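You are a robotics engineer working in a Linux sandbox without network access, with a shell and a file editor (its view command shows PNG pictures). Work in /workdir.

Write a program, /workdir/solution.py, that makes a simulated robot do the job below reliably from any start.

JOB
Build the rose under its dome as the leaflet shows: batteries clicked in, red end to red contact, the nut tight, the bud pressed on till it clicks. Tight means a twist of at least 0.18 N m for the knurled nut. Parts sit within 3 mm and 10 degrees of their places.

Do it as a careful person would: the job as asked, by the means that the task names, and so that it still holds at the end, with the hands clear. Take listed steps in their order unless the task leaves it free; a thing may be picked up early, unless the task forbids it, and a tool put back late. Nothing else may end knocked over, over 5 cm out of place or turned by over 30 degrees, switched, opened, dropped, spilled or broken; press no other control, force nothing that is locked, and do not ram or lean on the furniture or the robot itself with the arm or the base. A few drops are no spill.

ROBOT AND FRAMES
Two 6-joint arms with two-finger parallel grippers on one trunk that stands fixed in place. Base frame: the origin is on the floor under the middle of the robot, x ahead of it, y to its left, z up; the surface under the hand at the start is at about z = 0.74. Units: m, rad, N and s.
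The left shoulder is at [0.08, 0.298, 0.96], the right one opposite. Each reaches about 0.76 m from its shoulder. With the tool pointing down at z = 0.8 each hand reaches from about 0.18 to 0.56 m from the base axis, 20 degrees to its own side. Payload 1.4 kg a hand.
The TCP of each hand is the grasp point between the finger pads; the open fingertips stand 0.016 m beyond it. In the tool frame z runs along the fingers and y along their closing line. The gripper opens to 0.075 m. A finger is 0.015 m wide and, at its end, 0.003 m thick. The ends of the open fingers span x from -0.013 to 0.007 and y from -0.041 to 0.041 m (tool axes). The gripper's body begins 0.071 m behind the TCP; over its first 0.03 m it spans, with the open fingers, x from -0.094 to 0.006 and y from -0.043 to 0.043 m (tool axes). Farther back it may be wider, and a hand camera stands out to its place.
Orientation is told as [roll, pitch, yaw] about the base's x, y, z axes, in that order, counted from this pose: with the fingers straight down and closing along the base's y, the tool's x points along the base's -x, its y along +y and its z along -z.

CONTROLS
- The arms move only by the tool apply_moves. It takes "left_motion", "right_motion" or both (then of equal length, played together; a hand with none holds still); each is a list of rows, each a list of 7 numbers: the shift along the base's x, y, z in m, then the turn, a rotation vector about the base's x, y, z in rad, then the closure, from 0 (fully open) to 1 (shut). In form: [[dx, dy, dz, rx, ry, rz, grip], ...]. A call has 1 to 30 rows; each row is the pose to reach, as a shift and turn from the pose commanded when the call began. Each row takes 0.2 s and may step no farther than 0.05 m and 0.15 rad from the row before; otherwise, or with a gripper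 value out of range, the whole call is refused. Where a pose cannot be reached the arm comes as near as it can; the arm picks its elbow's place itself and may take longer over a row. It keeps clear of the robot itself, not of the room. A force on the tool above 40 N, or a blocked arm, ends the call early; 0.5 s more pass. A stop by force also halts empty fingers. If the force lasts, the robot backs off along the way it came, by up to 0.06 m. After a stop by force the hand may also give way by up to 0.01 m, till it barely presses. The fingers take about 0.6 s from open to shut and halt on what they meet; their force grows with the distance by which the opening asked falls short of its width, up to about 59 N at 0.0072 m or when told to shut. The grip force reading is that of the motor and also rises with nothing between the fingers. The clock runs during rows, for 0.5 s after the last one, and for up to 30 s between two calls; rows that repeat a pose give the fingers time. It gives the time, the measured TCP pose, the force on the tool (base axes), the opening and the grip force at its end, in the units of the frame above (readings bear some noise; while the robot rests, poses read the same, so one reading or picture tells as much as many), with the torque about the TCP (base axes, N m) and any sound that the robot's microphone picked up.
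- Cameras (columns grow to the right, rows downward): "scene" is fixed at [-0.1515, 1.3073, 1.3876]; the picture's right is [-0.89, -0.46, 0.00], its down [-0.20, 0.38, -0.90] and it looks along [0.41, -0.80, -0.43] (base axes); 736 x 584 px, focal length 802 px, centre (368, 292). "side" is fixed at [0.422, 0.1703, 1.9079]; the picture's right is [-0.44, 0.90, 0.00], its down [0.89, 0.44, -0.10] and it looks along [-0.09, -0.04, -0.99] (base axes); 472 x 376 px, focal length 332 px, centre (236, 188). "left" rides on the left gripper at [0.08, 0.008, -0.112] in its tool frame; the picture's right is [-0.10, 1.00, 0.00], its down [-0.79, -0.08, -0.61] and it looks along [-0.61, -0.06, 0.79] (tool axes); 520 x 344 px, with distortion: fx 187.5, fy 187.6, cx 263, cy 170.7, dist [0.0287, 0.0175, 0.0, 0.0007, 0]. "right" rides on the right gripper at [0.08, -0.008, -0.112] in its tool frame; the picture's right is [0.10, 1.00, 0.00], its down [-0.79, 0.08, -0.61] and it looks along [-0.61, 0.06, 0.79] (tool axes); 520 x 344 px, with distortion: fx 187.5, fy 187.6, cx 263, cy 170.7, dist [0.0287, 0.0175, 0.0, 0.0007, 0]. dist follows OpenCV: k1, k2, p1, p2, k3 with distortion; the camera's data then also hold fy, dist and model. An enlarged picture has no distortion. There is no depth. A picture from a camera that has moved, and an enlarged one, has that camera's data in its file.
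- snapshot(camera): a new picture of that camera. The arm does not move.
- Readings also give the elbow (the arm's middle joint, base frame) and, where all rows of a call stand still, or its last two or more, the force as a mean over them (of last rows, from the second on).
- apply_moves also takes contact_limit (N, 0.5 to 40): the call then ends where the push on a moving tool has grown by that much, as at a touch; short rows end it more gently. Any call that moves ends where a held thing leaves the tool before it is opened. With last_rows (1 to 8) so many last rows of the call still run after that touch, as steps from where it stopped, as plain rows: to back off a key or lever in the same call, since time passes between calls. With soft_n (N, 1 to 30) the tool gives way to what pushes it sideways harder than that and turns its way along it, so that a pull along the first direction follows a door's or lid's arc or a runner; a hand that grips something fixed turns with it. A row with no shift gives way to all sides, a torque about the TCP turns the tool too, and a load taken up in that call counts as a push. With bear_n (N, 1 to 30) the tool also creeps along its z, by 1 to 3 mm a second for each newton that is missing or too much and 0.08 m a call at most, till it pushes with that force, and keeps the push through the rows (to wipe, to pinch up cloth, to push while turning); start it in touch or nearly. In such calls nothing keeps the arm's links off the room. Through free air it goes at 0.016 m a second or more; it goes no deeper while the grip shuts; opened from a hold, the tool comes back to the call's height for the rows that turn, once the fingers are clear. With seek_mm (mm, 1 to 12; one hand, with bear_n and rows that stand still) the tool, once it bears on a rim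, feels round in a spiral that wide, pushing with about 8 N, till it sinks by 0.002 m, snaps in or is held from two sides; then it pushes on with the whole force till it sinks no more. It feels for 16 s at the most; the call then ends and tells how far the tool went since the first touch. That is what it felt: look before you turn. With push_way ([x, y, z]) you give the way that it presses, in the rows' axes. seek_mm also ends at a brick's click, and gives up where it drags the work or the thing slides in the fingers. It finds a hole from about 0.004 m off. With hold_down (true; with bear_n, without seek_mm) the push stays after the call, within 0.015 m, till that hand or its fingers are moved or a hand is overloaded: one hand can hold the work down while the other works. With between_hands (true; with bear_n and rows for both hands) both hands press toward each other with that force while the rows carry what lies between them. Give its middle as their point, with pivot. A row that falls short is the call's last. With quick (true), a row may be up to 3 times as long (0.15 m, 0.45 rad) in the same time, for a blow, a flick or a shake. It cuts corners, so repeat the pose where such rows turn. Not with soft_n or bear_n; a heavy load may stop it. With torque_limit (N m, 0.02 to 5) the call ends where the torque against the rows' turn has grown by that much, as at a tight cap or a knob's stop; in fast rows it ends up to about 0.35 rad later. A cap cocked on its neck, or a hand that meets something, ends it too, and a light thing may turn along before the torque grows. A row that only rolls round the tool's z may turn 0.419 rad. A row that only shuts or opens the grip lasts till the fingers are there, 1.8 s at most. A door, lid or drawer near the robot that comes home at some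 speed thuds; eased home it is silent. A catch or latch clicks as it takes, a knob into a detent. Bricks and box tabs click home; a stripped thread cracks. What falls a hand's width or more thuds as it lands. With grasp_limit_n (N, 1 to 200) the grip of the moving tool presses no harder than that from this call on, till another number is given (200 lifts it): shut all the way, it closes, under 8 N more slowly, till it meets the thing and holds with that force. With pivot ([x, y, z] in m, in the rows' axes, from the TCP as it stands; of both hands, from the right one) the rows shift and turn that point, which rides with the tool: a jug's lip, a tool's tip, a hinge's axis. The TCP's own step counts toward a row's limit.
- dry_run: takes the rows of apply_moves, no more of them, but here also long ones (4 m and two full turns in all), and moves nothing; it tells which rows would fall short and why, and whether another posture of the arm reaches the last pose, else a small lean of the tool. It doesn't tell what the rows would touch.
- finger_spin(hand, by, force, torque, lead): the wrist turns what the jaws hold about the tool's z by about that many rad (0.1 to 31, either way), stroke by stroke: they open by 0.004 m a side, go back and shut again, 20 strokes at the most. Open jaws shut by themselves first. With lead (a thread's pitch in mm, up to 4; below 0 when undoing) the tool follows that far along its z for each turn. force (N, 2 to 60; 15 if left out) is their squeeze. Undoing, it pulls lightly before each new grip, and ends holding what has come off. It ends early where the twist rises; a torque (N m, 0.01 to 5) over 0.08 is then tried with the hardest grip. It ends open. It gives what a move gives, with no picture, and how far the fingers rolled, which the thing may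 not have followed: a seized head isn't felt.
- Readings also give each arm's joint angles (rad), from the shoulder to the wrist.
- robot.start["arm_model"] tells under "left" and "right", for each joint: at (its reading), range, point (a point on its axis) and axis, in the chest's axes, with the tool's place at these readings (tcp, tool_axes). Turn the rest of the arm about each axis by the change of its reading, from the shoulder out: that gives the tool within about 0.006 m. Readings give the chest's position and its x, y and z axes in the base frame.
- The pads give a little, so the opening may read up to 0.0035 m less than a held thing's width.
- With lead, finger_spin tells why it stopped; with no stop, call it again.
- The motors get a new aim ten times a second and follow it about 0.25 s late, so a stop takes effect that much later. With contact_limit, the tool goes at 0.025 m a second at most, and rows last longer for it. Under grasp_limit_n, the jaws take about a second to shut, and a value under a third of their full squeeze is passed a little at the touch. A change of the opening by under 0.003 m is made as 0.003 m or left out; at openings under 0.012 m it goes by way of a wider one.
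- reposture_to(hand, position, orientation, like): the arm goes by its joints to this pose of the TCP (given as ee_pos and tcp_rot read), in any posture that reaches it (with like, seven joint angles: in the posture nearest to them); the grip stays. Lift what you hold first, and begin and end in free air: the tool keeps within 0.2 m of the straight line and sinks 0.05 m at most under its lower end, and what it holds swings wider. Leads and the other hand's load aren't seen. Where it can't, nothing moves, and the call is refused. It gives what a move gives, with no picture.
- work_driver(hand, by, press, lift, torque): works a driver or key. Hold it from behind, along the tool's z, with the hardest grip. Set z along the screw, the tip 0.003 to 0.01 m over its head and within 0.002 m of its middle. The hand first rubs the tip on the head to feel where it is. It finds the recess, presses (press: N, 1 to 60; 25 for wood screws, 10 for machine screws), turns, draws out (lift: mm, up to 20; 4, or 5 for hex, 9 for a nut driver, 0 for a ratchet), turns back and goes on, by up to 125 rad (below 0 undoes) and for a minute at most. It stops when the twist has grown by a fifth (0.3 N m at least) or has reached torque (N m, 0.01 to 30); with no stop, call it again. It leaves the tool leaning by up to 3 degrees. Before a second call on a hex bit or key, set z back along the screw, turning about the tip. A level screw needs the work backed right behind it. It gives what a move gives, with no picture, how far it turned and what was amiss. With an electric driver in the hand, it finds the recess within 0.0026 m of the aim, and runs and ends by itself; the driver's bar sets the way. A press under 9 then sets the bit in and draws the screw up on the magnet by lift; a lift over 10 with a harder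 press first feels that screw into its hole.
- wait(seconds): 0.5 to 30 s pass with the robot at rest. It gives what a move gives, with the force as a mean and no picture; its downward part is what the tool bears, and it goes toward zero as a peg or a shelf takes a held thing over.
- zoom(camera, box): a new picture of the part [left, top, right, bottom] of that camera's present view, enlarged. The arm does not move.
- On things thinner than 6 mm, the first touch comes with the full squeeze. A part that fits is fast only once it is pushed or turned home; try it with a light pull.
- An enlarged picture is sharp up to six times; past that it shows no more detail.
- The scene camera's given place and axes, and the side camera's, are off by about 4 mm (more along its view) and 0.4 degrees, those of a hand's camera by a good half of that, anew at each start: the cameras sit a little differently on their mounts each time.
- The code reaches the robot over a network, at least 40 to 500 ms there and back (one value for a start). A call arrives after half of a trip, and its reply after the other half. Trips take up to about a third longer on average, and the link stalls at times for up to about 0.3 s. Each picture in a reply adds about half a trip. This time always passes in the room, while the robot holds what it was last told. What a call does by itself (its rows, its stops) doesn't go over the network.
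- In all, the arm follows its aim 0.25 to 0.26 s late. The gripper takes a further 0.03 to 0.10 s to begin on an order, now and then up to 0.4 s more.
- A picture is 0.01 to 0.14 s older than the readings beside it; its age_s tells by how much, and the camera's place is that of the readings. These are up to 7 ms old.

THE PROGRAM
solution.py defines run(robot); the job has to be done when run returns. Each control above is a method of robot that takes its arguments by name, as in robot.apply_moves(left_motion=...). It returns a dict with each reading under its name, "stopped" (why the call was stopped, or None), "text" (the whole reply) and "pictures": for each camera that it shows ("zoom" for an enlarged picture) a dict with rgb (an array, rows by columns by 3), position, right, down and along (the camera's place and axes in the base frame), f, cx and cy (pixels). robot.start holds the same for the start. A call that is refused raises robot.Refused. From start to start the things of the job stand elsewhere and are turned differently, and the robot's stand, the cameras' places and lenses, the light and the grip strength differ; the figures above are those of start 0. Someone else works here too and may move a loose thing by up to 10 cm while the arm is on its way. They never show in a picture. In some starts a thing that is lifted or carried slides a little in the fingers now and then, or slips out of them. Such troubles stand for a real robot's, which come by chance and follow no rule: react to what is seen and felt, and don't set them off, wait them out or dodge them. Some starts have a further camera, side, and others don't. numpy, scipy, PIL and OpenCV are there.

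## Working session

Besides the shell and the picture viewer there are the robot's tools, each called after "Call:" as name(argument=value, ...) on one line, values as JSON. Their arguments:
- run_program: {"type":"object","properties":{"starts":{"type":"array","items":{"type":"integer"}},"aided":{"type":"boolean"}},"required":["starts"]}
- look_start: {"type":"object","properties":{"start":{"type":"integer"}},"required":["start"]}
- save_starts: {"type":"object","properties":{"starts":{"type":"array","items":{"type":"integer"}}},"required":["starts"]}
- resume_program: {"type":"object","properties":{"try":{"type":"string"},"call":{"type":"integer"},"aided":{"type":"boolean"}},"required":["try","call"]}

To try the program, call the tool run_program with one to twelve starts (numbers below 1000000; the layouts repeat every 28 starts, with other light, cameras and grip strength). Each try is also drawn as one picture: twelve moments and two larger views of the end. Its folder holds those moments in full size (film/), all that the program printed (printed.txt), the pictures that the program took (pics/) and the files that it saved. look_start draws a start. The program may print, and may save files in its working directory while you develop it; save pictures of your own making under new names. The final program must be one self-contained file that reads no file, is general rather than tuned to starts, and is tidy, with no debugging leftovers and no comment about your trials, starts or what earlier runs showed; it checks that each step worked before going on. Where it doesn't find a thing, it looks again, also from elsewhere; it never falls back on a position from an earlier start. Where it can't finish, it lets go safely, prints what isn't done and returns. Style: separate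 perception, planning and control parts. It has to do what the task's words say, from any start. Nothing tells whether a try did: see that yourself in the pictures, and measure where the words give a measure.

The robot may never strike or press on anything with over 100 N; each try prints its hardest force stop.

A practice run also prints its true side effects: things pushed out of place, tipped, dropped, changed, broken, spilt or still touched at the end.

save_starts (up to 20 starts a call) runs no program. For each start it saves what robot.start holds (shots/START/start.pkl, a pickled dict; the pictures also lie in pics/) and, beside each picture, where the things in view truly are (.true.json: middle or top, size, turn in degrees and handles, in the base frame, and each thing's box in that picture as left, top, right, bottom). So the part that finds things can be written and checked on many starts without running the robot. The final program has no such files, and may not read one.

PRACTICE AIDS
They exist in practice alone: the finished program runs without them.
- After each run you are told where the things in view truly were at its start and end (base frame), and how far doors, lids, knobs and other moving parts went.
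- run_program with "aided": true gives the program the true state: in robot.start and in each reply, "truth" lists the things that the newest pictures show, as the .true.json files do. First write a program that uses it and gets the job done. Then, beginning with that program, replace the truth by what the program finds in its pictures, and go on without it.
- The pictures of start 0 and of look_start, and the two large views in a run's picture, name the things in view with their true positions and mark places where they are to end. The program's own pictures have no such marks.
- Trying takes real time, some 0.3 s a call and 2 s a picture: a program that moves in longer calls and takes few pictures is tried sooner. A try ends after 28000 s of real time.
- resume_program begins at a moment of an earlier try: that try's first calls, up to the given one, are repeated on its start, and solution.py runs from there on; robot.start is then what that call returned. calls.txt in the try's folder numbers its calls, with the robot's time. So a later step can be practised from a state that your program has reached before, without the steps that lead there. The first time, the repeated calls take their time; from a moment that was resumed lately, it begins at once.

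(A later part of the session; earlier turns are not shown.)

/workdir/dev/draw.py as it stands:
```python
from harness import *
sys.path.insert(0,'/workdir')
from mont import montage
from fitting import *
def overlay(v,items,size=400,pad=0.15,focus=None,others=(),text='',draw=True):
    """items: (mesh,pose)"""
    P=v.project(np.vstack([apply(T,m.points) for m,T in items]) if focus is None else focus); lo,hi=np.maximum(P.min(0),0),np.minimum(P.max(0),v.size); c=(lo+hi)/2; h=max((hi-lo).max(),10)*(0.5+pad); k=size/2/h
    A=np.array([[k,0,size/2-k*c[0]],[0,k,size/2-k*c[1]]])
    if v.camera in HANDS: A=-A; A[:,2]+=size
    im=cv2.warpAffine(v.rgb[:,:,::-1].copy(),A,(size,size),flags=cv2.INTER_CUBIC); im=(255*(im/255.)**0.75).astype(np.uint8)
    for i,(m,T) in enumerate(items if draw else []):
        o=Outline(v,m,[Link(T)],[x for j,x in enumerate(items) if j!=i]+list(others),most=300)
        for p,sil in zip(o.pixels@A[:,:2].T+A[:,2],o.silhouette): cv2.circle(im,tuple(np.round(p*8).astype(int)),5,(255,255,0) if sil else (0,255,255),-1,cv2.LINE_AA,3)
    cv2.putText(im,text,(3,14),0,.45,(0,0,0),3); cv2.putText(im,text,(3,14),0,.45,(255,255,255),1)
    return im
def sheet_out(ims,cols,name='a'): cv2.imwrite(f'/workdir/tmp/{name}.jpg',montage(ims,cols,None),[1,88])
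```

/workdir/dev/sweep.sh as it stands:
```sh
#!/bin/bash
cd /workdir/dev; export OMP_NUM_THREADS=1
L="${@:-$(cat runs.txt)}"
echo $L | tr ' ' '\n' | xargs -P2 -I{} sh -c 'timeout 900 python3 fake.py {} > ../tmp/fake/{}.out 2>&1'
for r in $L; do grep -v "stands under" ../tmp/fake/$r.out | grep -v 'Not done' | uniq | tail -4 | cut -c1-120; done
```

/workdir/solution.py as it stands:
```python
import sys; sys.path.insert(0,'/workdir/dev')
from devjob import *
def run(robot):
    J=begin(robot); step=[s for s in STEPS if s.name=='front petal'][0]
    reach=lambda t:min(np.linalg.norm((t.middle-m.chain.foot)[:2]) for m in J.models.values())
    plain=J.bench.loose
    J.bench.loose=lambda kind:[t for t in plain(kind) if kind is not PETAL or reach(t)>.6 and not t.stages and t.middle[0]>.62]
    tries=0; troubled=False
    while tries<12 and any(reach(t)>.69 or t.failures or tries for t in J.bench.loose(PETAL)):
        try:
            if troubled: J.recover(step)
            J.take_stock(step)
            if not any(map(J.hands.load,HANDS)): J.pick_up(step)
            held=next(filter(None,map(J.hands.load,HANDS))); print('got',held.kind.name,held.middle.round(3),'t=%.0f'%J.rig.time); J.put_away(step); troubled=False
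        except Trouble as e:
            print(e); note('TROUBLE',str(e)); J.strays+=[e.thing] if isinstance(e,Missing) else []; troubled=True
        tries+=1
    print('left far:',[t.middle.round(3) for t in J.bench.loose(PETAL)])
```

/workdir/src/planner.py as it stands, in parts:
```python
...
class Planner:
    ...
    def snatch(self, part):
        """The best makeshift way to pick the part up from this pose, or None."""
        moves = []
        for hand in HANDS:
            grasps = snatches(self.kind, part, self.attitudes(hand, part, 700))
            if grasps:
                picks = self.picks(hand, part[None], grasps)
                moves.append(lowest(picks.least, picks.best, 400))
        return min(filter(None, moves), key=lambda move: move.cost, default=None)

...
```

```bash
cd /workdir && for s in 90 118 146 174 97 103; do echo "-- $s"; grep -v "refit\|('petal\|cannot be picked\|on it\|at grasp\|hold " runs/050_start$s/notes.txt | sed 's/front petal //; s/makeshift//; s/before pick petal/see/' | cut -c1-70 | awk '{printf "%s; ", $0} END {print ""}' | cut -c1-2300; done
```

```text
-- 90
[102] PLAN left 0.3 54.0 w 0.0  [-55.4 23. 0. ]; [105] see 0.16 d[-2.3 -1.1 1.3 4deg] le/sc; [105] TROUBLE the petal is not where it was; [106] moved petal 258.0 11.9; [124] found petal 0.67 [821.2 151.8 743.9] 4.5; [124] PLAN left 0.5 38.0 w 0.0  [-60. 0. 0.]; [127] see 0.85 d[0.4 -0.6 -1.3 2deg] le/sc; [129] dragged [0.6 -1.1 0.4 1deg]; [132] see 0.22 d[12.4 -7.6 -11.5 14deg] le/sc; [134] see 0.88 d[5.6 -4.7 -4.8 3deg] le/sc; [134] PLAN left 0.7 44.1 w 45.6  None; [137] see 0.87 d[-1.1 1.3 -1.8 0deg] le/sc; [139] shut 43.8 16.8; [147] PLAN left 0.3 35.6 w 53.0 None; [150] before pick large ring 0.83 d[-0.1 0.1 -0.5 2deg] le/sc; [152] shut 51.5 16.7; [160] PLAN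 left 0.7 60.3 w 0.0  [-42.4 42.4 0. ]; [164] see 0.86 d[-1.0 -0.5 -0.9 1deg] le/sc; [166] dragged [-1.7 -1.7 -2.7 1deg]; [169] see 0.25 d[2.8 -2.5 0.9 10deg] le/sc; [171] see 0.84 d[3.3 -1.5 -3.2 8deg] le/sc; [171] PLAN right 1.3 55.0 w 2.0  None; [175] see 0.88 d[0.3 0.8 -1.3 0deg] ri/sc; [177] shut 1.6 34.7; 
-- 118
[102] PLAN left 0.4 54.5 w 0.0  [-55.4 23. 0. ]; [105] see 0.88 d[0.2 -1.9 -2.5 1deg] le/sc; [107] dragged [0.8 -1.0 1.2 1deg]; [110] see 0.89 d[-0.4 -0.9 -2.2 0deg] le/sc; [110] PLAN left 0.9 46.5 w 45.4  None; [113] see 0.88 d[-0.3 1.3 -1.9 1deg] le/sc; [115] shut 43.5 16.6; [123] PLAN left 1.0 62.7 w 0.0  [ 0. 20. 0.]; [126] see 0.84 d[0.1 1.0 -2.8 1deg] le/si; [128] dragged [1.1 2.0 -0.0 0deg]; [131] see 0.87 d[-1.0 -0.9 2.2 4deg] le/si; [131] PLAN left 1.0 44.7 w 45.3  None; [134] see 0.88 d[-0.5 0.1 -1.6 1deg] le/sc; [136] shut 43.9 16.6; [144] PLAN left 1.1 60.9 w 0.0  [-37. 15.3 0. ]; [147] see 0.74 d[1.7 -1.8 -2.8 1deg] le/si; [149] dragged [1.1 -0.0 1.7 0deg]; [152] see 0.87 d[-0.2 2.2 -2.8 7deg] le/si; [152] PLAN right 1.4 55.9 w 2.0  None; [156] see 0.88 d[-0.3 0.7 -1.1 0deg] ri/sc; [158] shut 1.7 56.8; 
-- 146
[102] PLAN left 0.4 57.3 w 0.0  [-55.4 23. 0. ]; [105] see 0.83 d[-0.0 -0.4 -2.4 0deg] le/sc; [107] dragged [3.0 0.5 4.0 1deg]; [110] see 0.83 d[3.4 -2.0 -2.4 7deg] le/sc; [110] PLAN left 0.9 46.5 w 45.5  None; [113] see 0.88 d[-0.5 -0.0 -2.3 0deg] le/sc; [115] shut 43.9 16.2; [123] PLAN left 0.9 44.7 w 45.3  None; [126] see 0.86 d[0.1 0.3 -2.5 1deg] le/sc; [128] shut 43.9 16.6; [136] PLAN left 0.3 35.1 w 53.0 None; [139] before pick large ring 0.83 d[-0.6 0.3 -0.7 2deg] le/sc; [143] shut 51.9 16.1; [151] PLAN left 0.7 59.1 w 0.0  [-28.3 28.3 0. ]; [154] see 0.85 d[-0.7 -0.1 -0.2 1deg] le/si; [156] dragged [0.4 0.1 -0.8 1deg]; [159] see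 0.86 d[-2.3 -1.0 -1.7 8deg] le/sc; [159] PLAN right 1.2 55.9 w 2.0  None; [163] see 0.84 d[-1.8 -1.2 -0.6 1deg] ri/sc; [165] shut 0.0 26.5; [167] TROUBLE the fingers missed the petal; [168] PLAN right 1.4 52.8 w 2.0  None; [171] see 0.23 d[1.8 0.8 -1.5 9deg] ri/le; [171] TROUBLE the petal is not where it was; [190] found petal 0.72 [763.7 65.4 744.2] 6.8; [190] PLAN left 1.0 60.2 w 0.0  [-18.5 7.7 0. ]; [193] see 0.88 d[-0.9 -0.4 -1.5 2deg] le/si; [195] dragged [-2.7 0.4 -2.9 1deg]; [198] see 0.88 d[7.1 -2.7 -1.8 7deg] le/si; [198] PLAN left 0.7 57.3 w 0.0  [-55.4 23. 0. ]; [201] see 0.87 d[0.7 -0.3 -1.3 0deg] le/si; [203] dragged [1.0 -0.9 0.8 1deg]; [206] see 0.87 d[-2.5 0.2 -1.7 8deg] le/sc; [206] PLAN left 0.2 43.1 w 0.0  [-55.4 23. 0. ]; [209] see 0.89 d[-0.4 0.8 -1.9 0deg] le/sc; [211] dragged [3.0 -1.5 3.2 1deg]; [214] see 0.88 d[-0.8 -2.2 -1.7 9deg] le/sc; [214] PLAN left 5.6 37.0 w 44.0 None; [217] see 0.89 d[-0.6 0.3 -1.8 0deg] le/sc; [220] shut 43.9 16.5; 
-- 174
[101] PLAN left 0.4 54.4 w 0.0  [-55.4 23. 0. ]; [104] see 0.89 d[-0.2 -0.0 -1.2 0deg] le/si; [106] dragged [-0.6 -1.0 0.2 0deg]; [109] see 0.89 d[-0.1 0.6 -2.2 8deg] le/si; [109] PLAN left 0.9 46.5 w 45.4  None; [112] see 0.85 d[-0.4 0.0 -1.9 0deg] le/sc; [114] shut 43.8 16.9; [122] PLAN left 1.0 44.7 w 45.3  None; [125] see 0.87 d[-1.1 0.6 -1.6 0deg] le/sc; [127] shut 43.8 17.3; [135] PLAN left 0.3 35.9 w 53.0 None; [138] before pick large ring 0.77 d[-1.0 2.1 0.3 1deg] le/sc; [142] shut 51.6 16.3; [150] moved battery 22.9 2.4; [167] PLAN left 0.8 63.3 w 0.0  [-55.4 23. 0. ]; [170] see 0.86 d[-0.3 0.1 -2.7 1deg] le/si; [172] dragged [0.7 -2.2 1.3 1deg]; [175] see 0.87 d[-3.0 2.0 -1.5 11deg] le/si; [175] PLAN right 1.2 59.3 w 2.0  None; [179] see 0.86 d[-0.3 -0.4 -1.4 0deg] ri/sc; [181] shut 2.0 35.5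; 
-- 97
[105] PLAN left 3.7 25.8 w 4.0 None; [108] see 0.89 d[0.0 0.3 -2.1 1deg] le/sc; [110] shut 3.1 41.0; [118] PLAN left 0.3 53.3 w 0.0  [-42.4 42.4 0. ]; [121] see 0.85 d[-0.1 0.1 -1.3 1deg] le/si; [123] dragged [-2.4 1.5 -3.9 1deg]; [126] see 0.83 d[0.8 -4.0 1.7 9deg] le/sc; [126] PLAN left 0.9 50.7 w 45.3  None; [129] see 0.81 d[-0.2 0.6 -3.1 0deg] le/sc; [131] shut 44.1 15.4; 
-- 103
[103] PLAN left 1.1 53.6 w 2.0  None; [106] see 0.05 d[-1.0 0.4 0.6 7deg] le/sc; [106] TROUBLE the petal is not where it was; [107] moved petal 135.6 0.0; [126] found petal 0.64 [611.5 102.7 744.3] 6.4; [126] PLAN left 1.5 51.7 w 2.3  None; [129] see 0.87 d[-0.5 -0.5 -2.0 1deg] le/si; [131] shut 2.0 34.9; 
```

```bash
cd /workdir && cat dev/smoke.sh && export OMP_NUM_THREADS=1 && timeout 500 dev/smoke.sh 2>&1 | tail -30
```

```text
#!/bin/bash
# replays a recorded survey with fresh code, then dry-runs the whole job
cd /workdir/dev; export OMP_NUM_THREADS=1
rm -f ../tmp/lay/J011_start0.pkl; timeout 500 ./sweep.sh 011_start0 011_start1; python3 build.py ../tmp/built.py
011_start0 90s robot 543s
011_start1 43s robot 583s
twice: {}
unused: []
undefined: set()
lines 4097 longest 132
```

```bash
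cd /workdir && python3 dev/build.py && cp solution.py tmp/solution_051.py && rm -rf tmp/src_051 && cp -r src tmp/src_051 && head -30 solution.py
```

```text
twice: {}
unused: []
undefined: set()
lines 4097 longest 132
"""Builds the rose under its dome as the leaflet shows.

The hand cameras first survey the bench, which calibrates the arms and finds every part. Each part is then picked up,
looked at in the fingers and over its seat, put in, and checked in new pictures; a step that fails is tried again.
"""
import collections
import copy
import itertools
import re
from contextlib import suppress
from functools import cached_property, lru_cache

import cv2
import numpy as np
from scipy.linalg import block_diag
from scipy.spatial import cKDTree
from scipy.spatial.distance import cdist
from scipy.spatial.transform import Rotation
from scipy.special import expit


# ============================================================================
# MODELS: geometry, the robot, the kit and the leaflet
# ============================================================================

# ----------------------------------------------------------------------------
# Geometry: poses are 4x4 matrices, lengths are metres, angles radians.
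# ----------------------------------------------------------------------------
MM = 1e-3
DEG = np.pi / 180
```

Call:
run_program(starts=[202,209,207,27,199,200,203,215])

```text
start 202: the program ran to its end; ended at 1431 s after 838 calls; force stops 0; side effects: none; picture: runs/051_start202/film.png
truly, at the start (base frame, m): dome base middle [0.482, -0.109, 0.767], turned -82.0 degrees; battery cover middle [0.343, -0.411, 0.747], turned -113.0 degrees; rose stem middle [0.484, 0.027, 0.799], turned -85.0 degrees; rose leaf middle [0.286, 0.209, 0.745], turned 109.0 degrees; rose leaf middle [0.356, 0.324, 0.745], turned -21.0 degrees; rose leaf middle [0.274, 0.017, 0.745], turned 73.0 degrees; rose calyx middle [0.359, 0.218, 0.761], turned 84.0 degrees; outer petal middle [0.769, 0.154, 0.744], turned -177.0 degrees; outer petal middle [0.727, 0.262, 0.744], turned -156.0 degrees; outer petal middle [0.75, 0.027, 0.744], turned 132.0 degrees; outer petal middle [0.535, -0.205, 0.744], turned -59.0 degrees; large petal ring middle [0.596, 0.051, 0.76], turned 103.0 degrees; small petal ring middle [0.569, 0.326, 0.757], turned 41.0 degrees; clear dome middle [0.497, -0.452, 0.831], turned 178.0 degrees; battery middle [0.338, -0.136, 0.747], turned 22.0 degrees; battery middle [0.511, -0.348, 0.747], turned 48.0 degrees
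truly, at the end (base frame, m): dome base middle [0.486, -0.111, 0.767], turned -86.0 degrees; battery cover middle [0.486, -0.111, 0.777], turned -102.0 degrees; rose stem middle [0.486, -0.111, 0.826], turned -88.0 degrees; rose leaf middle [0.484, -0.09, 0.819], turned 94.0 degrees; rose leaf middle [0.487, -0.133, 0.833], turned -86.0 degrees; rose leaf middle [0.464, -0.113, 0.805], turned -176.0 degrees; rose calyx middle [0.486, -0.112, 0.845], turned 89.0 degrees; outer petal middle [0.485, -0.14, 0.869], turned -91.0 degrees; outer petal middle [0.486, -0.084, 0.869], turned 89.0 degrees; outer petal middle [0.458, -0.111, 0.869], turned 179.0 degrees; outer petal middle [0.514, -0.111, 0.869], turned -1.0 degrees; large petal ring middle [0.486, -0.112, 0.875], turned 76.0 degrees; small petal ring middle [0.486, -0.112, 0.882], turned 53.0 degrees; clear dome middle [0.486, -0.113, 0.861], turned -170.0 degrees; battery middle [0.515, -0.109, 0.761], turned -85.0 degrees; battery middle [0.457, -0.113, 0.761], turned -86.0 degrees
left petal: the left arm cannot reach there
right petal: the fingers missed the petal
right petal: the petal is not where it was
The rose stands under its dome.

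start 209: the program ran to its end; ended at 982 s after 747 calls; force stops 0; side effects: none; picture: runs/051_start209/film.png
truly, at the start (base frame, m): dome base middle [0.476, -0.084, 0.767], turned -90.0 degrees; battery cover middle [0.347, -0.423, 0.747], turned 16.0 degrees; rose stem middle [0.488, 0.035, 0.799], turned -90.0 degrees; rose leaf middle [0.338, 0.344, 0.745], turned 71.0 degrees; rose leaf middle [0.341, -0.118, 0.745], turned -32.0 degrees; rose leaf middle [0.269, 0.025, 0.745], turned -96.0 degrees; rose calyx middle [0.28, 0.179, 0.75], turned 37.0 degrees; outer petal middle [0.619, 0.083, 0.744], turned -1.0 degrees; outer petal middle [0.763, 0.192, 0.744], turned 131.0 degrees; outer petal middle [0.598, 0.225, 0.744], turned 71.0 degrees; outer petal middle [0.52, 0.314, 0.744], turned 88.0 degrees; large petal ring middle [0.633, 0.166, 0.76], turned -116.0 degrees; small petal ring middle [0.444, 0.147, 0.757], turned 16.0 degrees; clear dome middle [0.558, -0.465, 0.831], turned 141.0 degrees; battery middle [0.591, -0.312, 0.747], turned -85.0 degrees; battery middle [0.477, -0.217, 0.747], turned -2.0 degrees
truly, at the end (base frame, m): dome base middle [0.476, -0.085, 0.767], turned -90.0 degrees; battery cover middle [0.476, -0.085, 0.777], turned -43.0 degrees; rose stem middle [0.476, -0.085, 0.826], turned 0.0 degrees; rose leaf middle [0.477, -0.106, 0.833], turned -90.0 degrees; rose leaf middle [0.476, -0.063, 0.819], turned 90.0 degrees; rose leaf middle [0.454, -0.085, 0.805], turned 179.0 degrees; rose calyx middle [0.477, -0.085, 0.845], turned 0.0 degrees; outer petal middle [0.505, -0.084, 0.869], turned 0.0 degrees; outer petal middle [0.449, -0.084, 0.869], turned -180.0 degrees; outer petal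 middle [0.477, -0.113, 0.869], turned -90.0 degrees; outer petal middle [0.476, -0.057, 0.869], turned 90.0 degrees; large petal ring middle [0.477, -0.084, 0.875], turned -139.0 degrees; small petal ring middle [0.477, -0.085, 0.882], turned -3.0 degrees; clear dome middle [0.477, -0.085, 0.861], turned 169.0 degrees; battery middle [0.447, -0.085, 0.761], turned -90.0 degrees; battery middle [0.505, -0.085, 0.761], turned -89.0 degrees
left petal: something is in the way of the left hand
The rose stands under its dome.

start 207: the program ran to its end; ended at 967 s after 747 calls; force stops 0; side effects: none; picture: runs/051_start207/film.png
truly, at the start (base frame, m): dome base middle [0.465, -0.126, 0.767], turned 4.0 degrees; battery cover middle [0.342, -0.435, 0.747], turned 102.0 degrees; rose stem middle [0.488, 0.035, 0.799], turned -90.0 degrees; rose leaf middle [0.322, 0.075, 0.757], turned -97.0 degrees; rose leaf middle [0.268, 0.176, 0.75], turned -9.0 degrees; rose leaf middle [0.325, -0.048, 0.745], turned -9.0 degrees; rose calyx middle [0.412, 0.075, 0.752], turned -130.0 degrees; outer petal middle [0.594, 0.388, 0.744], turned -43.0 degrees; outer petal middle [0.785, 0.286, 0.744], turned -130.0 degrees; outer petal middle [0.603, 0.021, 0.744], turned -43.0 degrees; outer petal middle [0.625, -0.298, 0.744], turned 105.0 degrees; large petal ring middle [0.423, 0.338, 0.76], turned 112.0 degrees; small petal ring middle [0.624, 0.173, 0.757], turned 85.0 degrees; clear dome middle [0.498, -0.384, 0.831], turned 6.0 degrees; battery middle [0.44, 0.005, 0.747], turned 94.0 degrees; battery middle [0.629, -0.158, 0.747], turned -157.0 degrees
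truly, at the end (base frame, m): dome base middle [0.465, -0.126, 0.767], turned 4.0 degrees; battery cover middle [0.464, -0.126, 0.777], turned -30.0 degrees; rose stem middle [0.465, -0.125, 0.826], turned -86.0 degrees; rose leaf middle [0.486, -0.123, 0.833], turned 4.0 degrees; rose leaf middle [0.443, -0.126, 0.819], turned -176.0 degrees; rose leaf middle [0.466, -0.147, 0.805], turned -86.0 degrees; rose calyx middle [0.465, -0.124, 0.845], turned -86.0 degrees; outer petal middle [0.493, -0.123, 0.869], turned 4.0 degrees; outer petal middle [0.437, -0.125, 0.869], turned -176.0 degrees; outer petal middle [0.467, -0.152, 0.869], turned -86.0 degrees; outer petal middle [0.462, -0.097, 0.869], turned 94.0 degrees; large petal ring middle [0.465, -0.124, 0.875], turned 56.0 degrees; small petal ring middle [0.464, -0.125, 0.882], turned 48.0 degrees; clear dome middle [0.464, -0.125, 0.861], turned -49.0 degrees; battery middle [0.463, -0.097, 0.761], turned 3.0 degrees; battery middle [0.467, -0.154, 0.761], turned 4.0 degrees
The rose stands under its dome.

start 27: the program ran to its end; ended at 1006 s after 789 calls; force stops 0; side effects: none; picture: runs/051_start27/film.png
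truly, at the start (base frame, m): dome base middle [0.472, -0.209, 0.767], turned 164.0 degrees; battery cover middle [0.372, -0.514, 0.747], turned -125.0 degrees; rose stem middle [0.498, -0.047, 0.799], turned -97.0 degrees; rose leaf middle [0.272, 0.189, 0.745], turned 120.0 degrees; rose leaf middle [0.288, -0.148, 0.745], turned 105.0 degrees; rose leaf middle [0.413, -0.048, 0.752], turned 5.0 degrees; rose calyx middle [0.311, 0.022, 0.761], turned 172.0 degrees; outer petal middle [0.752, 0.123, 0.744], turned 155.0 degrees; outer petal middle [0.434, 0.278, 0.744], turned -34.0 degrees; outer petal middle [0.293, 0.257, 0.744], turned 0.0 degrees; outer petal middle [0.557, -0.332, 0.744], turned -44.0 degrees; large petal ring middle [0.603, 0.241, 0.76], turned 179.0 degrees; small petal ring middle [0.329, -0.235, 0.757], turned -62.0 degrees; clear dome middle [0.574, -0.525, 0.831], turned 115.0 degrees; battery middle [0.461, -0.376, 0.747], turned -152.0 degrees; battery middle [0.274, -0.303, 0.747], turned -99.0 degrees
truly, at the end (base frame, m): dome base middle [0.472, -0.209, 0.767], turned 164.0 degrees; battery cover middle [0.471, -0.209, 0.777], turned -20.0 degrees; rose stem middle [0.472, -0.209, 0.826], turned -107.0 degrees; rose leaf middle [0.479, -0.188, 0.805], turned 72.0 degrees; rose leaf middle [0.451, -0.203, 0.833], turned 164.0 degrees; rose leaf middle [0.493, -0.215, 0.819], turned -16.0 degrees; rose calyx middle [0.472, -0.209, 0.845], turned 73.0 degrees; outer petal middle [0.445, -0.201, 0.869], turned 163.0 degrees; outer petal middle [0.499, -0.217, 0.869], turned -17.0 degrees; outer petal middle [0.463, -0.235, 0.869], turned -107.0 degrees; outer petal middle [0.48, -0.182, 0.869], turned 73.0 degrees; large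 petal ring middle [0.472, -0.208, 0.875], turned 115.0 degrees; small petal ring middle [0.472, -0.209, 0.882], turned -136.0 degrees; clear dome middle [0.471, -0.209, 0.861], turned 108.0 degrees; battery middle [0.48, -0.181, 0.761], turned 164.0 degrees; battery middle [0.464, -0.237, 0.761], turned 164.0 degrees
front petal: the fingers missed the petal
dome: it is not in its seat
The rose stands under its dome.

start 199: the program ran to its end; ended at 1085 s after 863 calls; force stops 0; side effects: none; picture: runs/051_start199/film.png
truly, at the start (base frame, m): dome base middle [0.598, -0.074, 0.767], turned 26.0 degrees; battery cover middle [0.438, -0.398, 0.747], turned 121.0 degrees; rose stem middle [0.538, 0.085, 0.799], turned -90.0 degrees; rose leaf middle [0.374, 0.003, 0.745], turned -7.0 degrees; rose leaf middle [0.344, 0.051, 0.745], turned -27.0 degrees; rose leaf middle [0.439, 0.207, 0.757], turned -83.0 degrees; rose calyx middle [0.449, 0.088, 0.761], turned -126.0 degrees; outer petal middle [0.625, 0.436, 0.744], turned -61.0 degrees; outer petal middle [0.491, 0.421, 0.744], turned -147.0 degrees; outer petal middle [0.661, 0.225, 0.744], turned -70.0 degrees; outer petal middle [0.717, 0.041, 0.744], turned 139.0 degrees; large petal ring middle [0.719, 0.283, 0.76], turned 57.0 degrees; small petal ring middle [0.386, 0.377, 0.757], turned -147.0 degrees; clear dome middle [0.602, -0.335, 0.831], turned 95.0 degrees; battery middle [0.327, -0.069, 0.747], turned 91.0 degrees; battery middle [0.323, -0.344, 0.747], turned -75.0 degrees
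truly, at the end (base frame, m): dome base middle [0.598, -0.075, 0.767], turned 25.0 degrees; battery cover middle [0.598, -0.075, 0.777], turned 115.0 degrees; rose stem middle [0.598, -0.075, 0.826], turned -64.0 degrees; rose leaf middle [0.578, -0.084, 0.819], turned -154.0 degrees; rose leaf middle [0.617, -0.066, 0.833], turned 26.0 degrees; rose leaf middle [0.607, -0.095, 0.805], turned -65.0 degrees; rose calyx middle [0.598, -0.075, 0.845], turned -155.0 degrees; outer petal middle [0.609, -0.101, 0.869], turned -65.0 degrees; outer petal middle [0.624, -0.064, 0.869], turned 25.0 degrees; outer petal middle [0.586, -0.05, 0.869], turned 115.0 degrees; outer petal middle [0.572, -0.087, 0.869], turned -155.0 degrees; large petal ring middle [0.598, -0.075, 0.875], turned 87.0 degrees; small petal ring middle [0.598, -0.074, 0.882], turned 160.0 degrees; clear dome middle [0.598, -0.074, 0.861], turned 124.0 degrees; battery middle [0.61, -0.101, 0.761], turned 25.0 degrees; battery middle [0.586, -0.049, 0.761], turned 26.0 degrees
front battery: it does not click
nut: right hand out of reach, approached as far as the arm can: row 1 (row 1: the arm can't take that pose from this posture; short by 0.0 m and 0.052 rad)
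The rose stands under its dome.

start 200: the program ran to its end; ended at 1134 s after 822 calls; force stops 0; side effects: none; picture: runs/051_start200/film.png
truly, at the start (base frame, m): dome base middle [0.439, -0.213, 0.767], turned -1.0 degrees; battery cover middle [0.338, -0.503, 0.747], turned 94.0 degrees; rose stem middle [0.448, -0.074, 0.799], turned -91.0 degrees; rose leaf middle [0.309, 0.22, 0.745], turned -90.0 degrees; rose leaf middle [0.37, -0.066, 0.752], turned -9.0 degrees; rose leaf middle [0.225, -0.282, 0.748], turned -32.0 degrees; rose calyx middle [0.224, -0.024, 0.75], turned 180.0 degrees; outer petal middle [0.587, 0.158, 0.744], turned 0.0 degrees; outer petal middle [0.449, 0.275, 0.744], turned -16.0 degrees; outer petal middle [0.719, 0.06, 0.744], turned -124.0 degrees; outer petal middle [0.26, -0.13, 0.744], turned -90.0 degrees; large petal ring middle [0.56, -0.066, 0.76], turned -10.0 degrees; small petal ring middle [0.241, 0.235, 0.757], turned -21.0 degrees; clear dome middle [0.478, -0.476, 0.831], turned -92.0 degrees; battery middle [0.47, -0.587, 0.747], turned -23.0 degrees; battery middle [0.258, -0.601, 0.747], turned 174.0 degrees
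truly, at the end (base frame, m): dome base middle [0.441, -0.214, 0.767], turned -3.0 degrees; battery cover middle [0.441, -0.213, 0.777], turned -149.0 degrees; rose stem middle [0.44, -0.213, 0.826], turned -94.0 degrees; rose leaf middle [0.418, -0.212, 0.819], turned 176.0 degrees; rose leaf middle [0.438, -0.235, 0.805], turned -95.0 degrees; rose leaf middle [0.462, -0.215, 0.833], turned -4.0 degrees; rose calyx middle [0.44, -0.213, 0.845], turned -94.0 degrees; outer petal middle [0.441, -0.185, 0.869], turned 86.0 degrees; outer petal middle [0.438, -0.241, 0.869], turned -94.0 degrees; outer petal middle [0.412, -0.211, 0.869], turned 176.0 degrees; outer petal middle [0.468, -0.215, 0.869], turned -4.0 degrees; large petal ring middle [0.44, -0.213, 0.875], turned 58.0 degrees; small petal ring middle [0.439, -0.213, 0.882], turned -42.0 degrees; clear dome middle [0.44, -0.214, 0.861], turned -75.0 degrees; battery middle [0.439, -0.243, 0.761], turned -3.0 degrees; battery middle [0.442, -0.185, 0.761], turned -3.0 degrees
back battery: something is in the way of the right hand
front petal: something is in the way of the left hand
The rose stands under its dome.

start 203: the program ran to its end; ended at 1111 s after 829 calls; force stops 0; side effects: none; picture: runs/051_start203/film.png
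truly, at the start (base frame, m): dome base middle [0.526, 0.089, 0.767], turned 67.0 degrees; battery cover middle [0.387, -0.226, 0.747], turned 40.0 degrees; rose stem middle [0.488, 0.235, 0.799], turned -90.0 degrees; rose leaf middle [0.379, 0.537, 0.745], turned -156.0 degrees; rose leaf middle [0.295, 0.033, 0.745], turned -65.0 degrees; rose leaf middle [0.424, 0.284, 0.75], turned 110.0 degrees; rose calyx middle [0.314, 0.534, 0.75], turned 82.0 degrees; outer petal middle [0.753, 0.432, 0.744], turned 118.0 degrees; outer petal middle [0.57, 0.38, 0.77], turned 0.0 degrees; outer petal middle [0.668, 0.333, 0.744], turned 153.0 degrees; outer petal middle [0.625, 0.301, 0.744], turned -102.0 degrees; large petal ring middle [0.442, 0.445, 0.76], turned 18.0 degrees; small petal ring middle [0.376, 0.166, 0.757], turned 146.0 degrees; clear dome middle [0.629, -0.239, 0.831], turned -10.0 degrees; battery middle [0.384, 0.078, 0.747], turned 64.0 degrees; battery middle [0.556, -0.121, 0.747], turned -89.0 degrees
truly, at the end (base frame, m): dome base middle [0.525, 0.089, 0.767], turned 67.0 degrees; battery cover middle [0.524, 0.089, 0.777], turned 137.0 degrees; rose leaf middle [0.534, 0.108, 0.833], turned 64.0 degrees; rose leaf middle [0.545, 0.08, 0.805], turned -24.0 degrees; rose leaf middle [0.516, 0.069, 0.819], turned -114.0 degrees; rose calyx middle [0.525, 0.088, 0.845], turned -26.0 degrees; outer petal middle [0.5, 0.101, 0.869], turned 154.0 degrees; outer petal middle [0.539, 0.113, 0.869], turned 64.0 degrees; outer petal middle [0.513, 0.063, 0.869], turned -116.0 degrees; outer petal middle [0.551, 0.076, 0.869], turned -26.0 degrees; large petal ring middle [0.525, 0.088, 0.875], turned 6.0 degrees; small petal ring middle [0.526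, 0.088, 0.882], turned -145.0 degrees; clear dome middle [0.525, 0.088, 0.861], turned 19.0 degrees; battery middle [0.551, 0.077, 0.762], turned 67.0 degrees; battery middle [0.498, 0.1, 0.761], turned 67.0 degrees; knurled nut middle [0.525, 0.089, 0.789], turned -122.0 degrees
left petal: stopped in row 3 (left hand): the held thing left the tool; the commanded pose is now the measured one
left petal: the petal is not where it was
The rose stands under its dome.

start 215: the program ran to its end; ended at 1365 s after 851 calls; force stops 0; side effects: none; picture: runs/051_start215/film.png
truly, at the start (base frame, m): dome base middle [0.461, -0.204, 0.767], turned -93.0 degrees; battery cover middle [0.374, -0.516, 0.747], turned 12.0 degrees; rose stem middle [0.485, -0.081, 0.799], turned -85.0 degrees; rose leaf middle [0.285, -0.147, 0.745], turned -168.0 degrees; rose leaf middle [0.433, 0.073, 0.749], turned 93.0 degrees; rose leaf middle [0.621, -0.053, 0.745], turned -95.0 degrees; rose calyx middle [0.644, 0.198, 0.75], turned -21.0 degrees; outer petal middle [0.71, 0.027, 0.744], turned 172.0 degrees; outer petal middle [0.704, 0.144, 0.744], turned -98.0 degrees; outer petal middle [0.567, 0.186, 0.744], turned 120.0 degrees; outer petal middle [0.516, -0.28, 0.744], turned -100.0 degrees; large petal ring middle [0.49, 0.112, 0.776], turned 101.0 degrees; small petal ring middle [0.509, 0.222, 0.757], turned 167.0 degrees; clear dome middle [0.571, -0.512, 0.831], turned 16.0 degrees; battery middle [0.617, -0.192, 0.747], turned 55.0 degrees; battery middle [0.458, -0.394, 0.747], turned -35.0 degrees
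truly, at the end (base frame, m): dome base middle [0.471, -0.217, 0.767], turned -108.0 degrees; battery cover middle [0.47, -0.217, 0.777], turned 99.0 degrees; rose stem middle [0.471, -0.217, 0.826], turned -108.0 degrees; rose leaf middle [0.451, -0.21, 0.805], turned 162.0 degrees; rose leaf middle [0.477, -0.197, 0.819], turned 72.0 degrees; rose leaf middle [0.465, -0.238, 0.833], turned -108.0 degrees; rose calyx middle [0.471, -0.218, 0.845], turned 73.0 degrees; outer petal middle [0.463, -0.244, 0.869], turned -107.0 degrees; outer petal middle [0.479, -0.191, 0.869], turned 73.0 degrees; outer petal middle [0.498, -0.225, 0.869], turned -17.0 degrees; outer petal middle [0.444, -0.21, 0.869], turned 163.0 degrees; large petal ring middle [0.471, -0.218, 0.875], turned 51.0 degrees; small petal ring middle [0.471, -0.217, 0.882], turned 121.0 degrees; clear dome middle [0.47, -0.217, 0.861], turned 27.0 degrees; battery middle [0.443, -0.208, 0.761], turned -108.0 degrees; battery middle [0.498, -0.226, 0.761], turned -109.0 degrees
cover: stopped in row 5 (right hand): the held thing left the tool; the commanded pose is now the measured one
cover: the cover is not where it was
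The rose stands under its dome.
```

```bash
cd /workdir && grep -n "" runs/051_start215/calls.txt | sed -n 1,3p | cut -c1-250; grep -n "left the tool" runs/051_start215/calls.txt | cut -c1-300; ls runs/051_start215 | head; ls runs/051_start215/pics | wc -l; cat dev/pics.py; cat dev/calls.py
```

```text
1:1 2.7 s apply_moves
2:2 3.6 s reposture_to
3:3 3.8 s snapshot
calls.txt
film
film.png
pics
printed.txt
solution.py
764
"""pics.py RUN a b cols: the program's pictures between two calls (works without notes)"""
from draw import *
r=path_of(sys.argv[1]); a,b=int(sys.argv[2]),int(sys.argv[3])
calls=[l.split() for l in open(r+'/calls.txt') if l[0].isdigit()]
shots=[(int(c[0]),c[1]) for c in calls if c[3] in ('zoom','snapshot')]
files=sorted((f for f in glob.glob(r+'/pics/*.png') if not os.path.basename(f).startswith('000_')),key=lambda f:int(os.path.basename(f).split('_')[0]))
ims=[]
for (n,t),f in zip(shots[::-1],files[::-1]):
    if a<=n<=b:
        im=cv2.resize(cv2.imread(f),(390,260),interpolation=cv2.INTER_AREA); im=(255*(im/255.)**.7).astype(np.uint8); cv2.putText(im,f'{n} {t}s',(3,14),0,.5,(0,0,0),3); cv2.putText(im,f'{n} {t}s',(3,14),0,.5,(255,255,255),1); ims.insert(0,im)
c=int(sys.argv[4]); print(len(ims)); ims=ims[:24]; ims+=[ims[0]*0]*(-len(ims)%c)
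cv2.imwrite('/workdir/tmp/a.jpg',np.vstack([np.hstack(ims[i:i+c]) for i in range(0,len(ims),c)]),[1,85])
from harness import *
run,a,b=sys.argv[1],int(sys.argv[2]),int(sys.argv[3])
for n,name,kw,r in records(path_of(run)):
    if a<=n<=b and name=='apply_moves' and 'refused' not in r:
        h='left' if 'left_motion' in kw else 'right'
        print(n,h[0],len(kw[h+'_motion']),'t%.0f'%r['t'],np.round(np.array(kw[h+'_motion'][-1][:3])*1e3).astype(int),np.round(np.array(r[h+'_ee_pos'])*1e3,1),'F',r[h+'_force'],'w%.1f'%(1e3*r[h+'_width']),r.get('heard') or '',(r['stopped'] or '')[:60])
```

View /workdir/runs/051_start215/film.png

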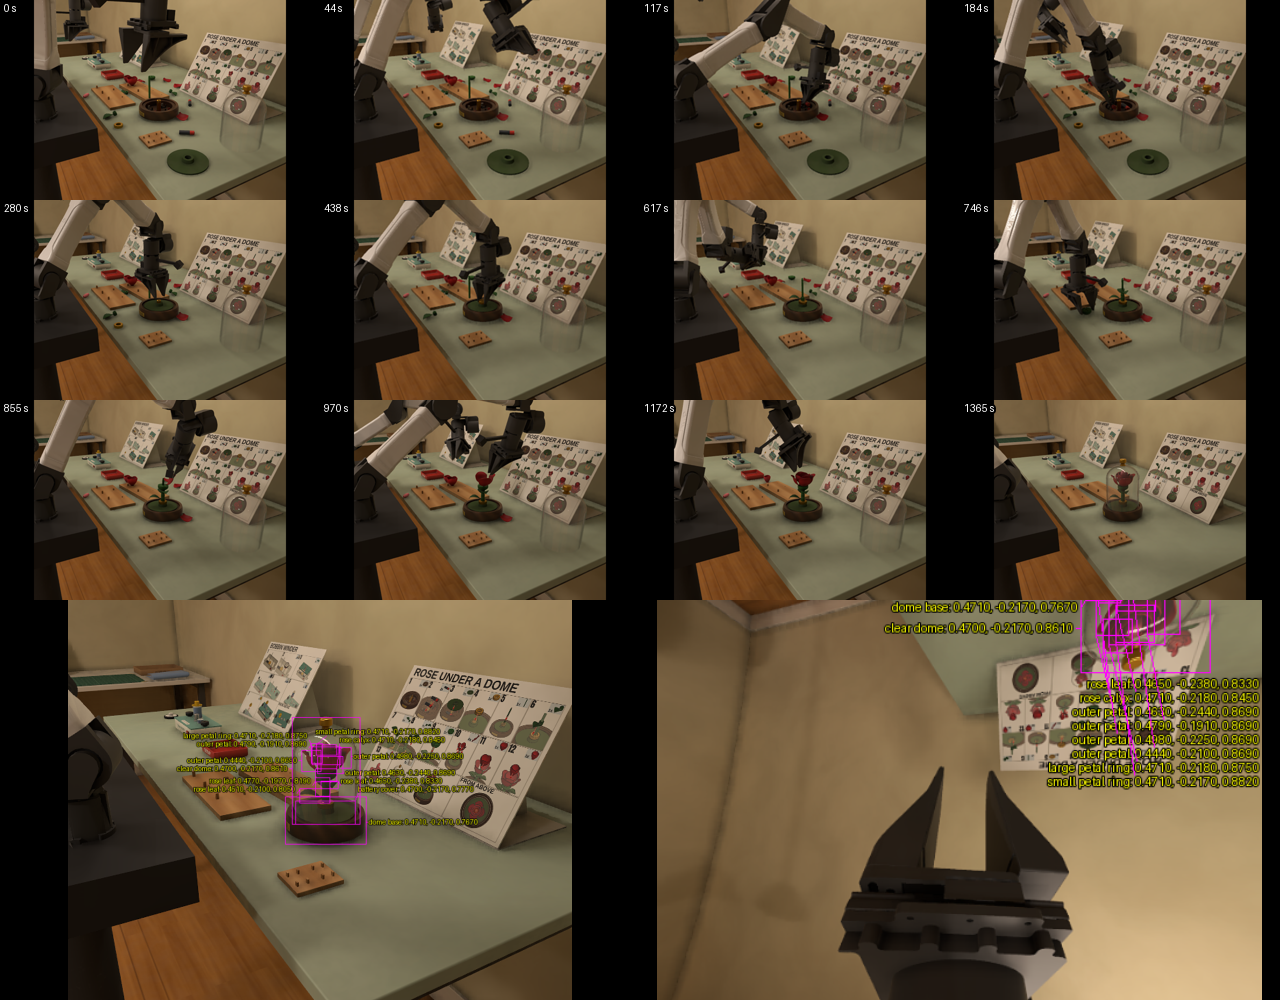

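```bash
cd /workdir && awk '$2>200 && $2<345' runs/051_start215/calls.txt | awk '{printf "%s:%s:%s ", $1,$2,substr($4,1,5)}'; echo; cd dev && python3 pics.py 051_start215 165 235 6
```

```text
172:200.7:apply 173:200.9:zoom 174:201.2:zoom 175:203.3:apply 176:205.2:apply 177:207.2:apply 178:208.2:repos 179:209.7:apply 180:210.6:repos 181:210.8:snaps 182:216.3:apply 183:218.4:apply 184:221.2:apply 185:225.6:apply 186:225.8:zoom 187:228.2:apply 188:228.4:zoom 189:230.6:apply 190:230.8:zoom 191:235.3:apply 192:238.1:apply 193:238.3:zoom 194:242.9:apply 195:243.1:zoom 196:246.0:apply 197:246.2:zoom 198:248.7:apply 199:248.9:zoom 200:249.2:zoom 201:253.4:apply 202:253.6:zoom 203:253.9:zoom 204:256.1:apply 205:257.7:apply 206:259.6:apply 207:259.9:zoom 208:260.2:zoom 209:265.1:apply 210:266.6:apply 211:266.8:zoom 212:267.1:zoom 213:269.0:apply 214:270.6:apply 215:272.1:apply 216:274.4:apply 217:276.3:apply 218:277.4:apply 219:279.2:apply 220:279.4:zoom 221:279.7:zoom 222:280.3:snaps 223:287.1:apply 224:287.4:zoom 225:287.8:zoom 226:289.9:apply 227:291.0:apply 228:292.9:apply 229:293.2:zoom 230:293.5:zoom 231:300.0:apply 232:301.6:apply 233:301.8:zoom 234:302.1:zoom 235:304.0:apply 236:304.2:zoom 237:304.5:zoom 238:306.4:apply 239:307.9:apply 240:309.4:apply 241:311.0:apply 242:313.1:apply 243:314.2:apply 244:315.9:apply 245:316.2:zoom 246:316.5:zoom 247:319.8:apply 248:320.0:zoom 249:320.3:zoom 250:322.3:apply 251:324.0:apply 252:325.8:apply 253:327.5:apply 254:329.9:apply 255:331.6:apply 256:333.3:apply 257:340.0:apply 258:341.3:apply 259:342.4:apply 
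30
```

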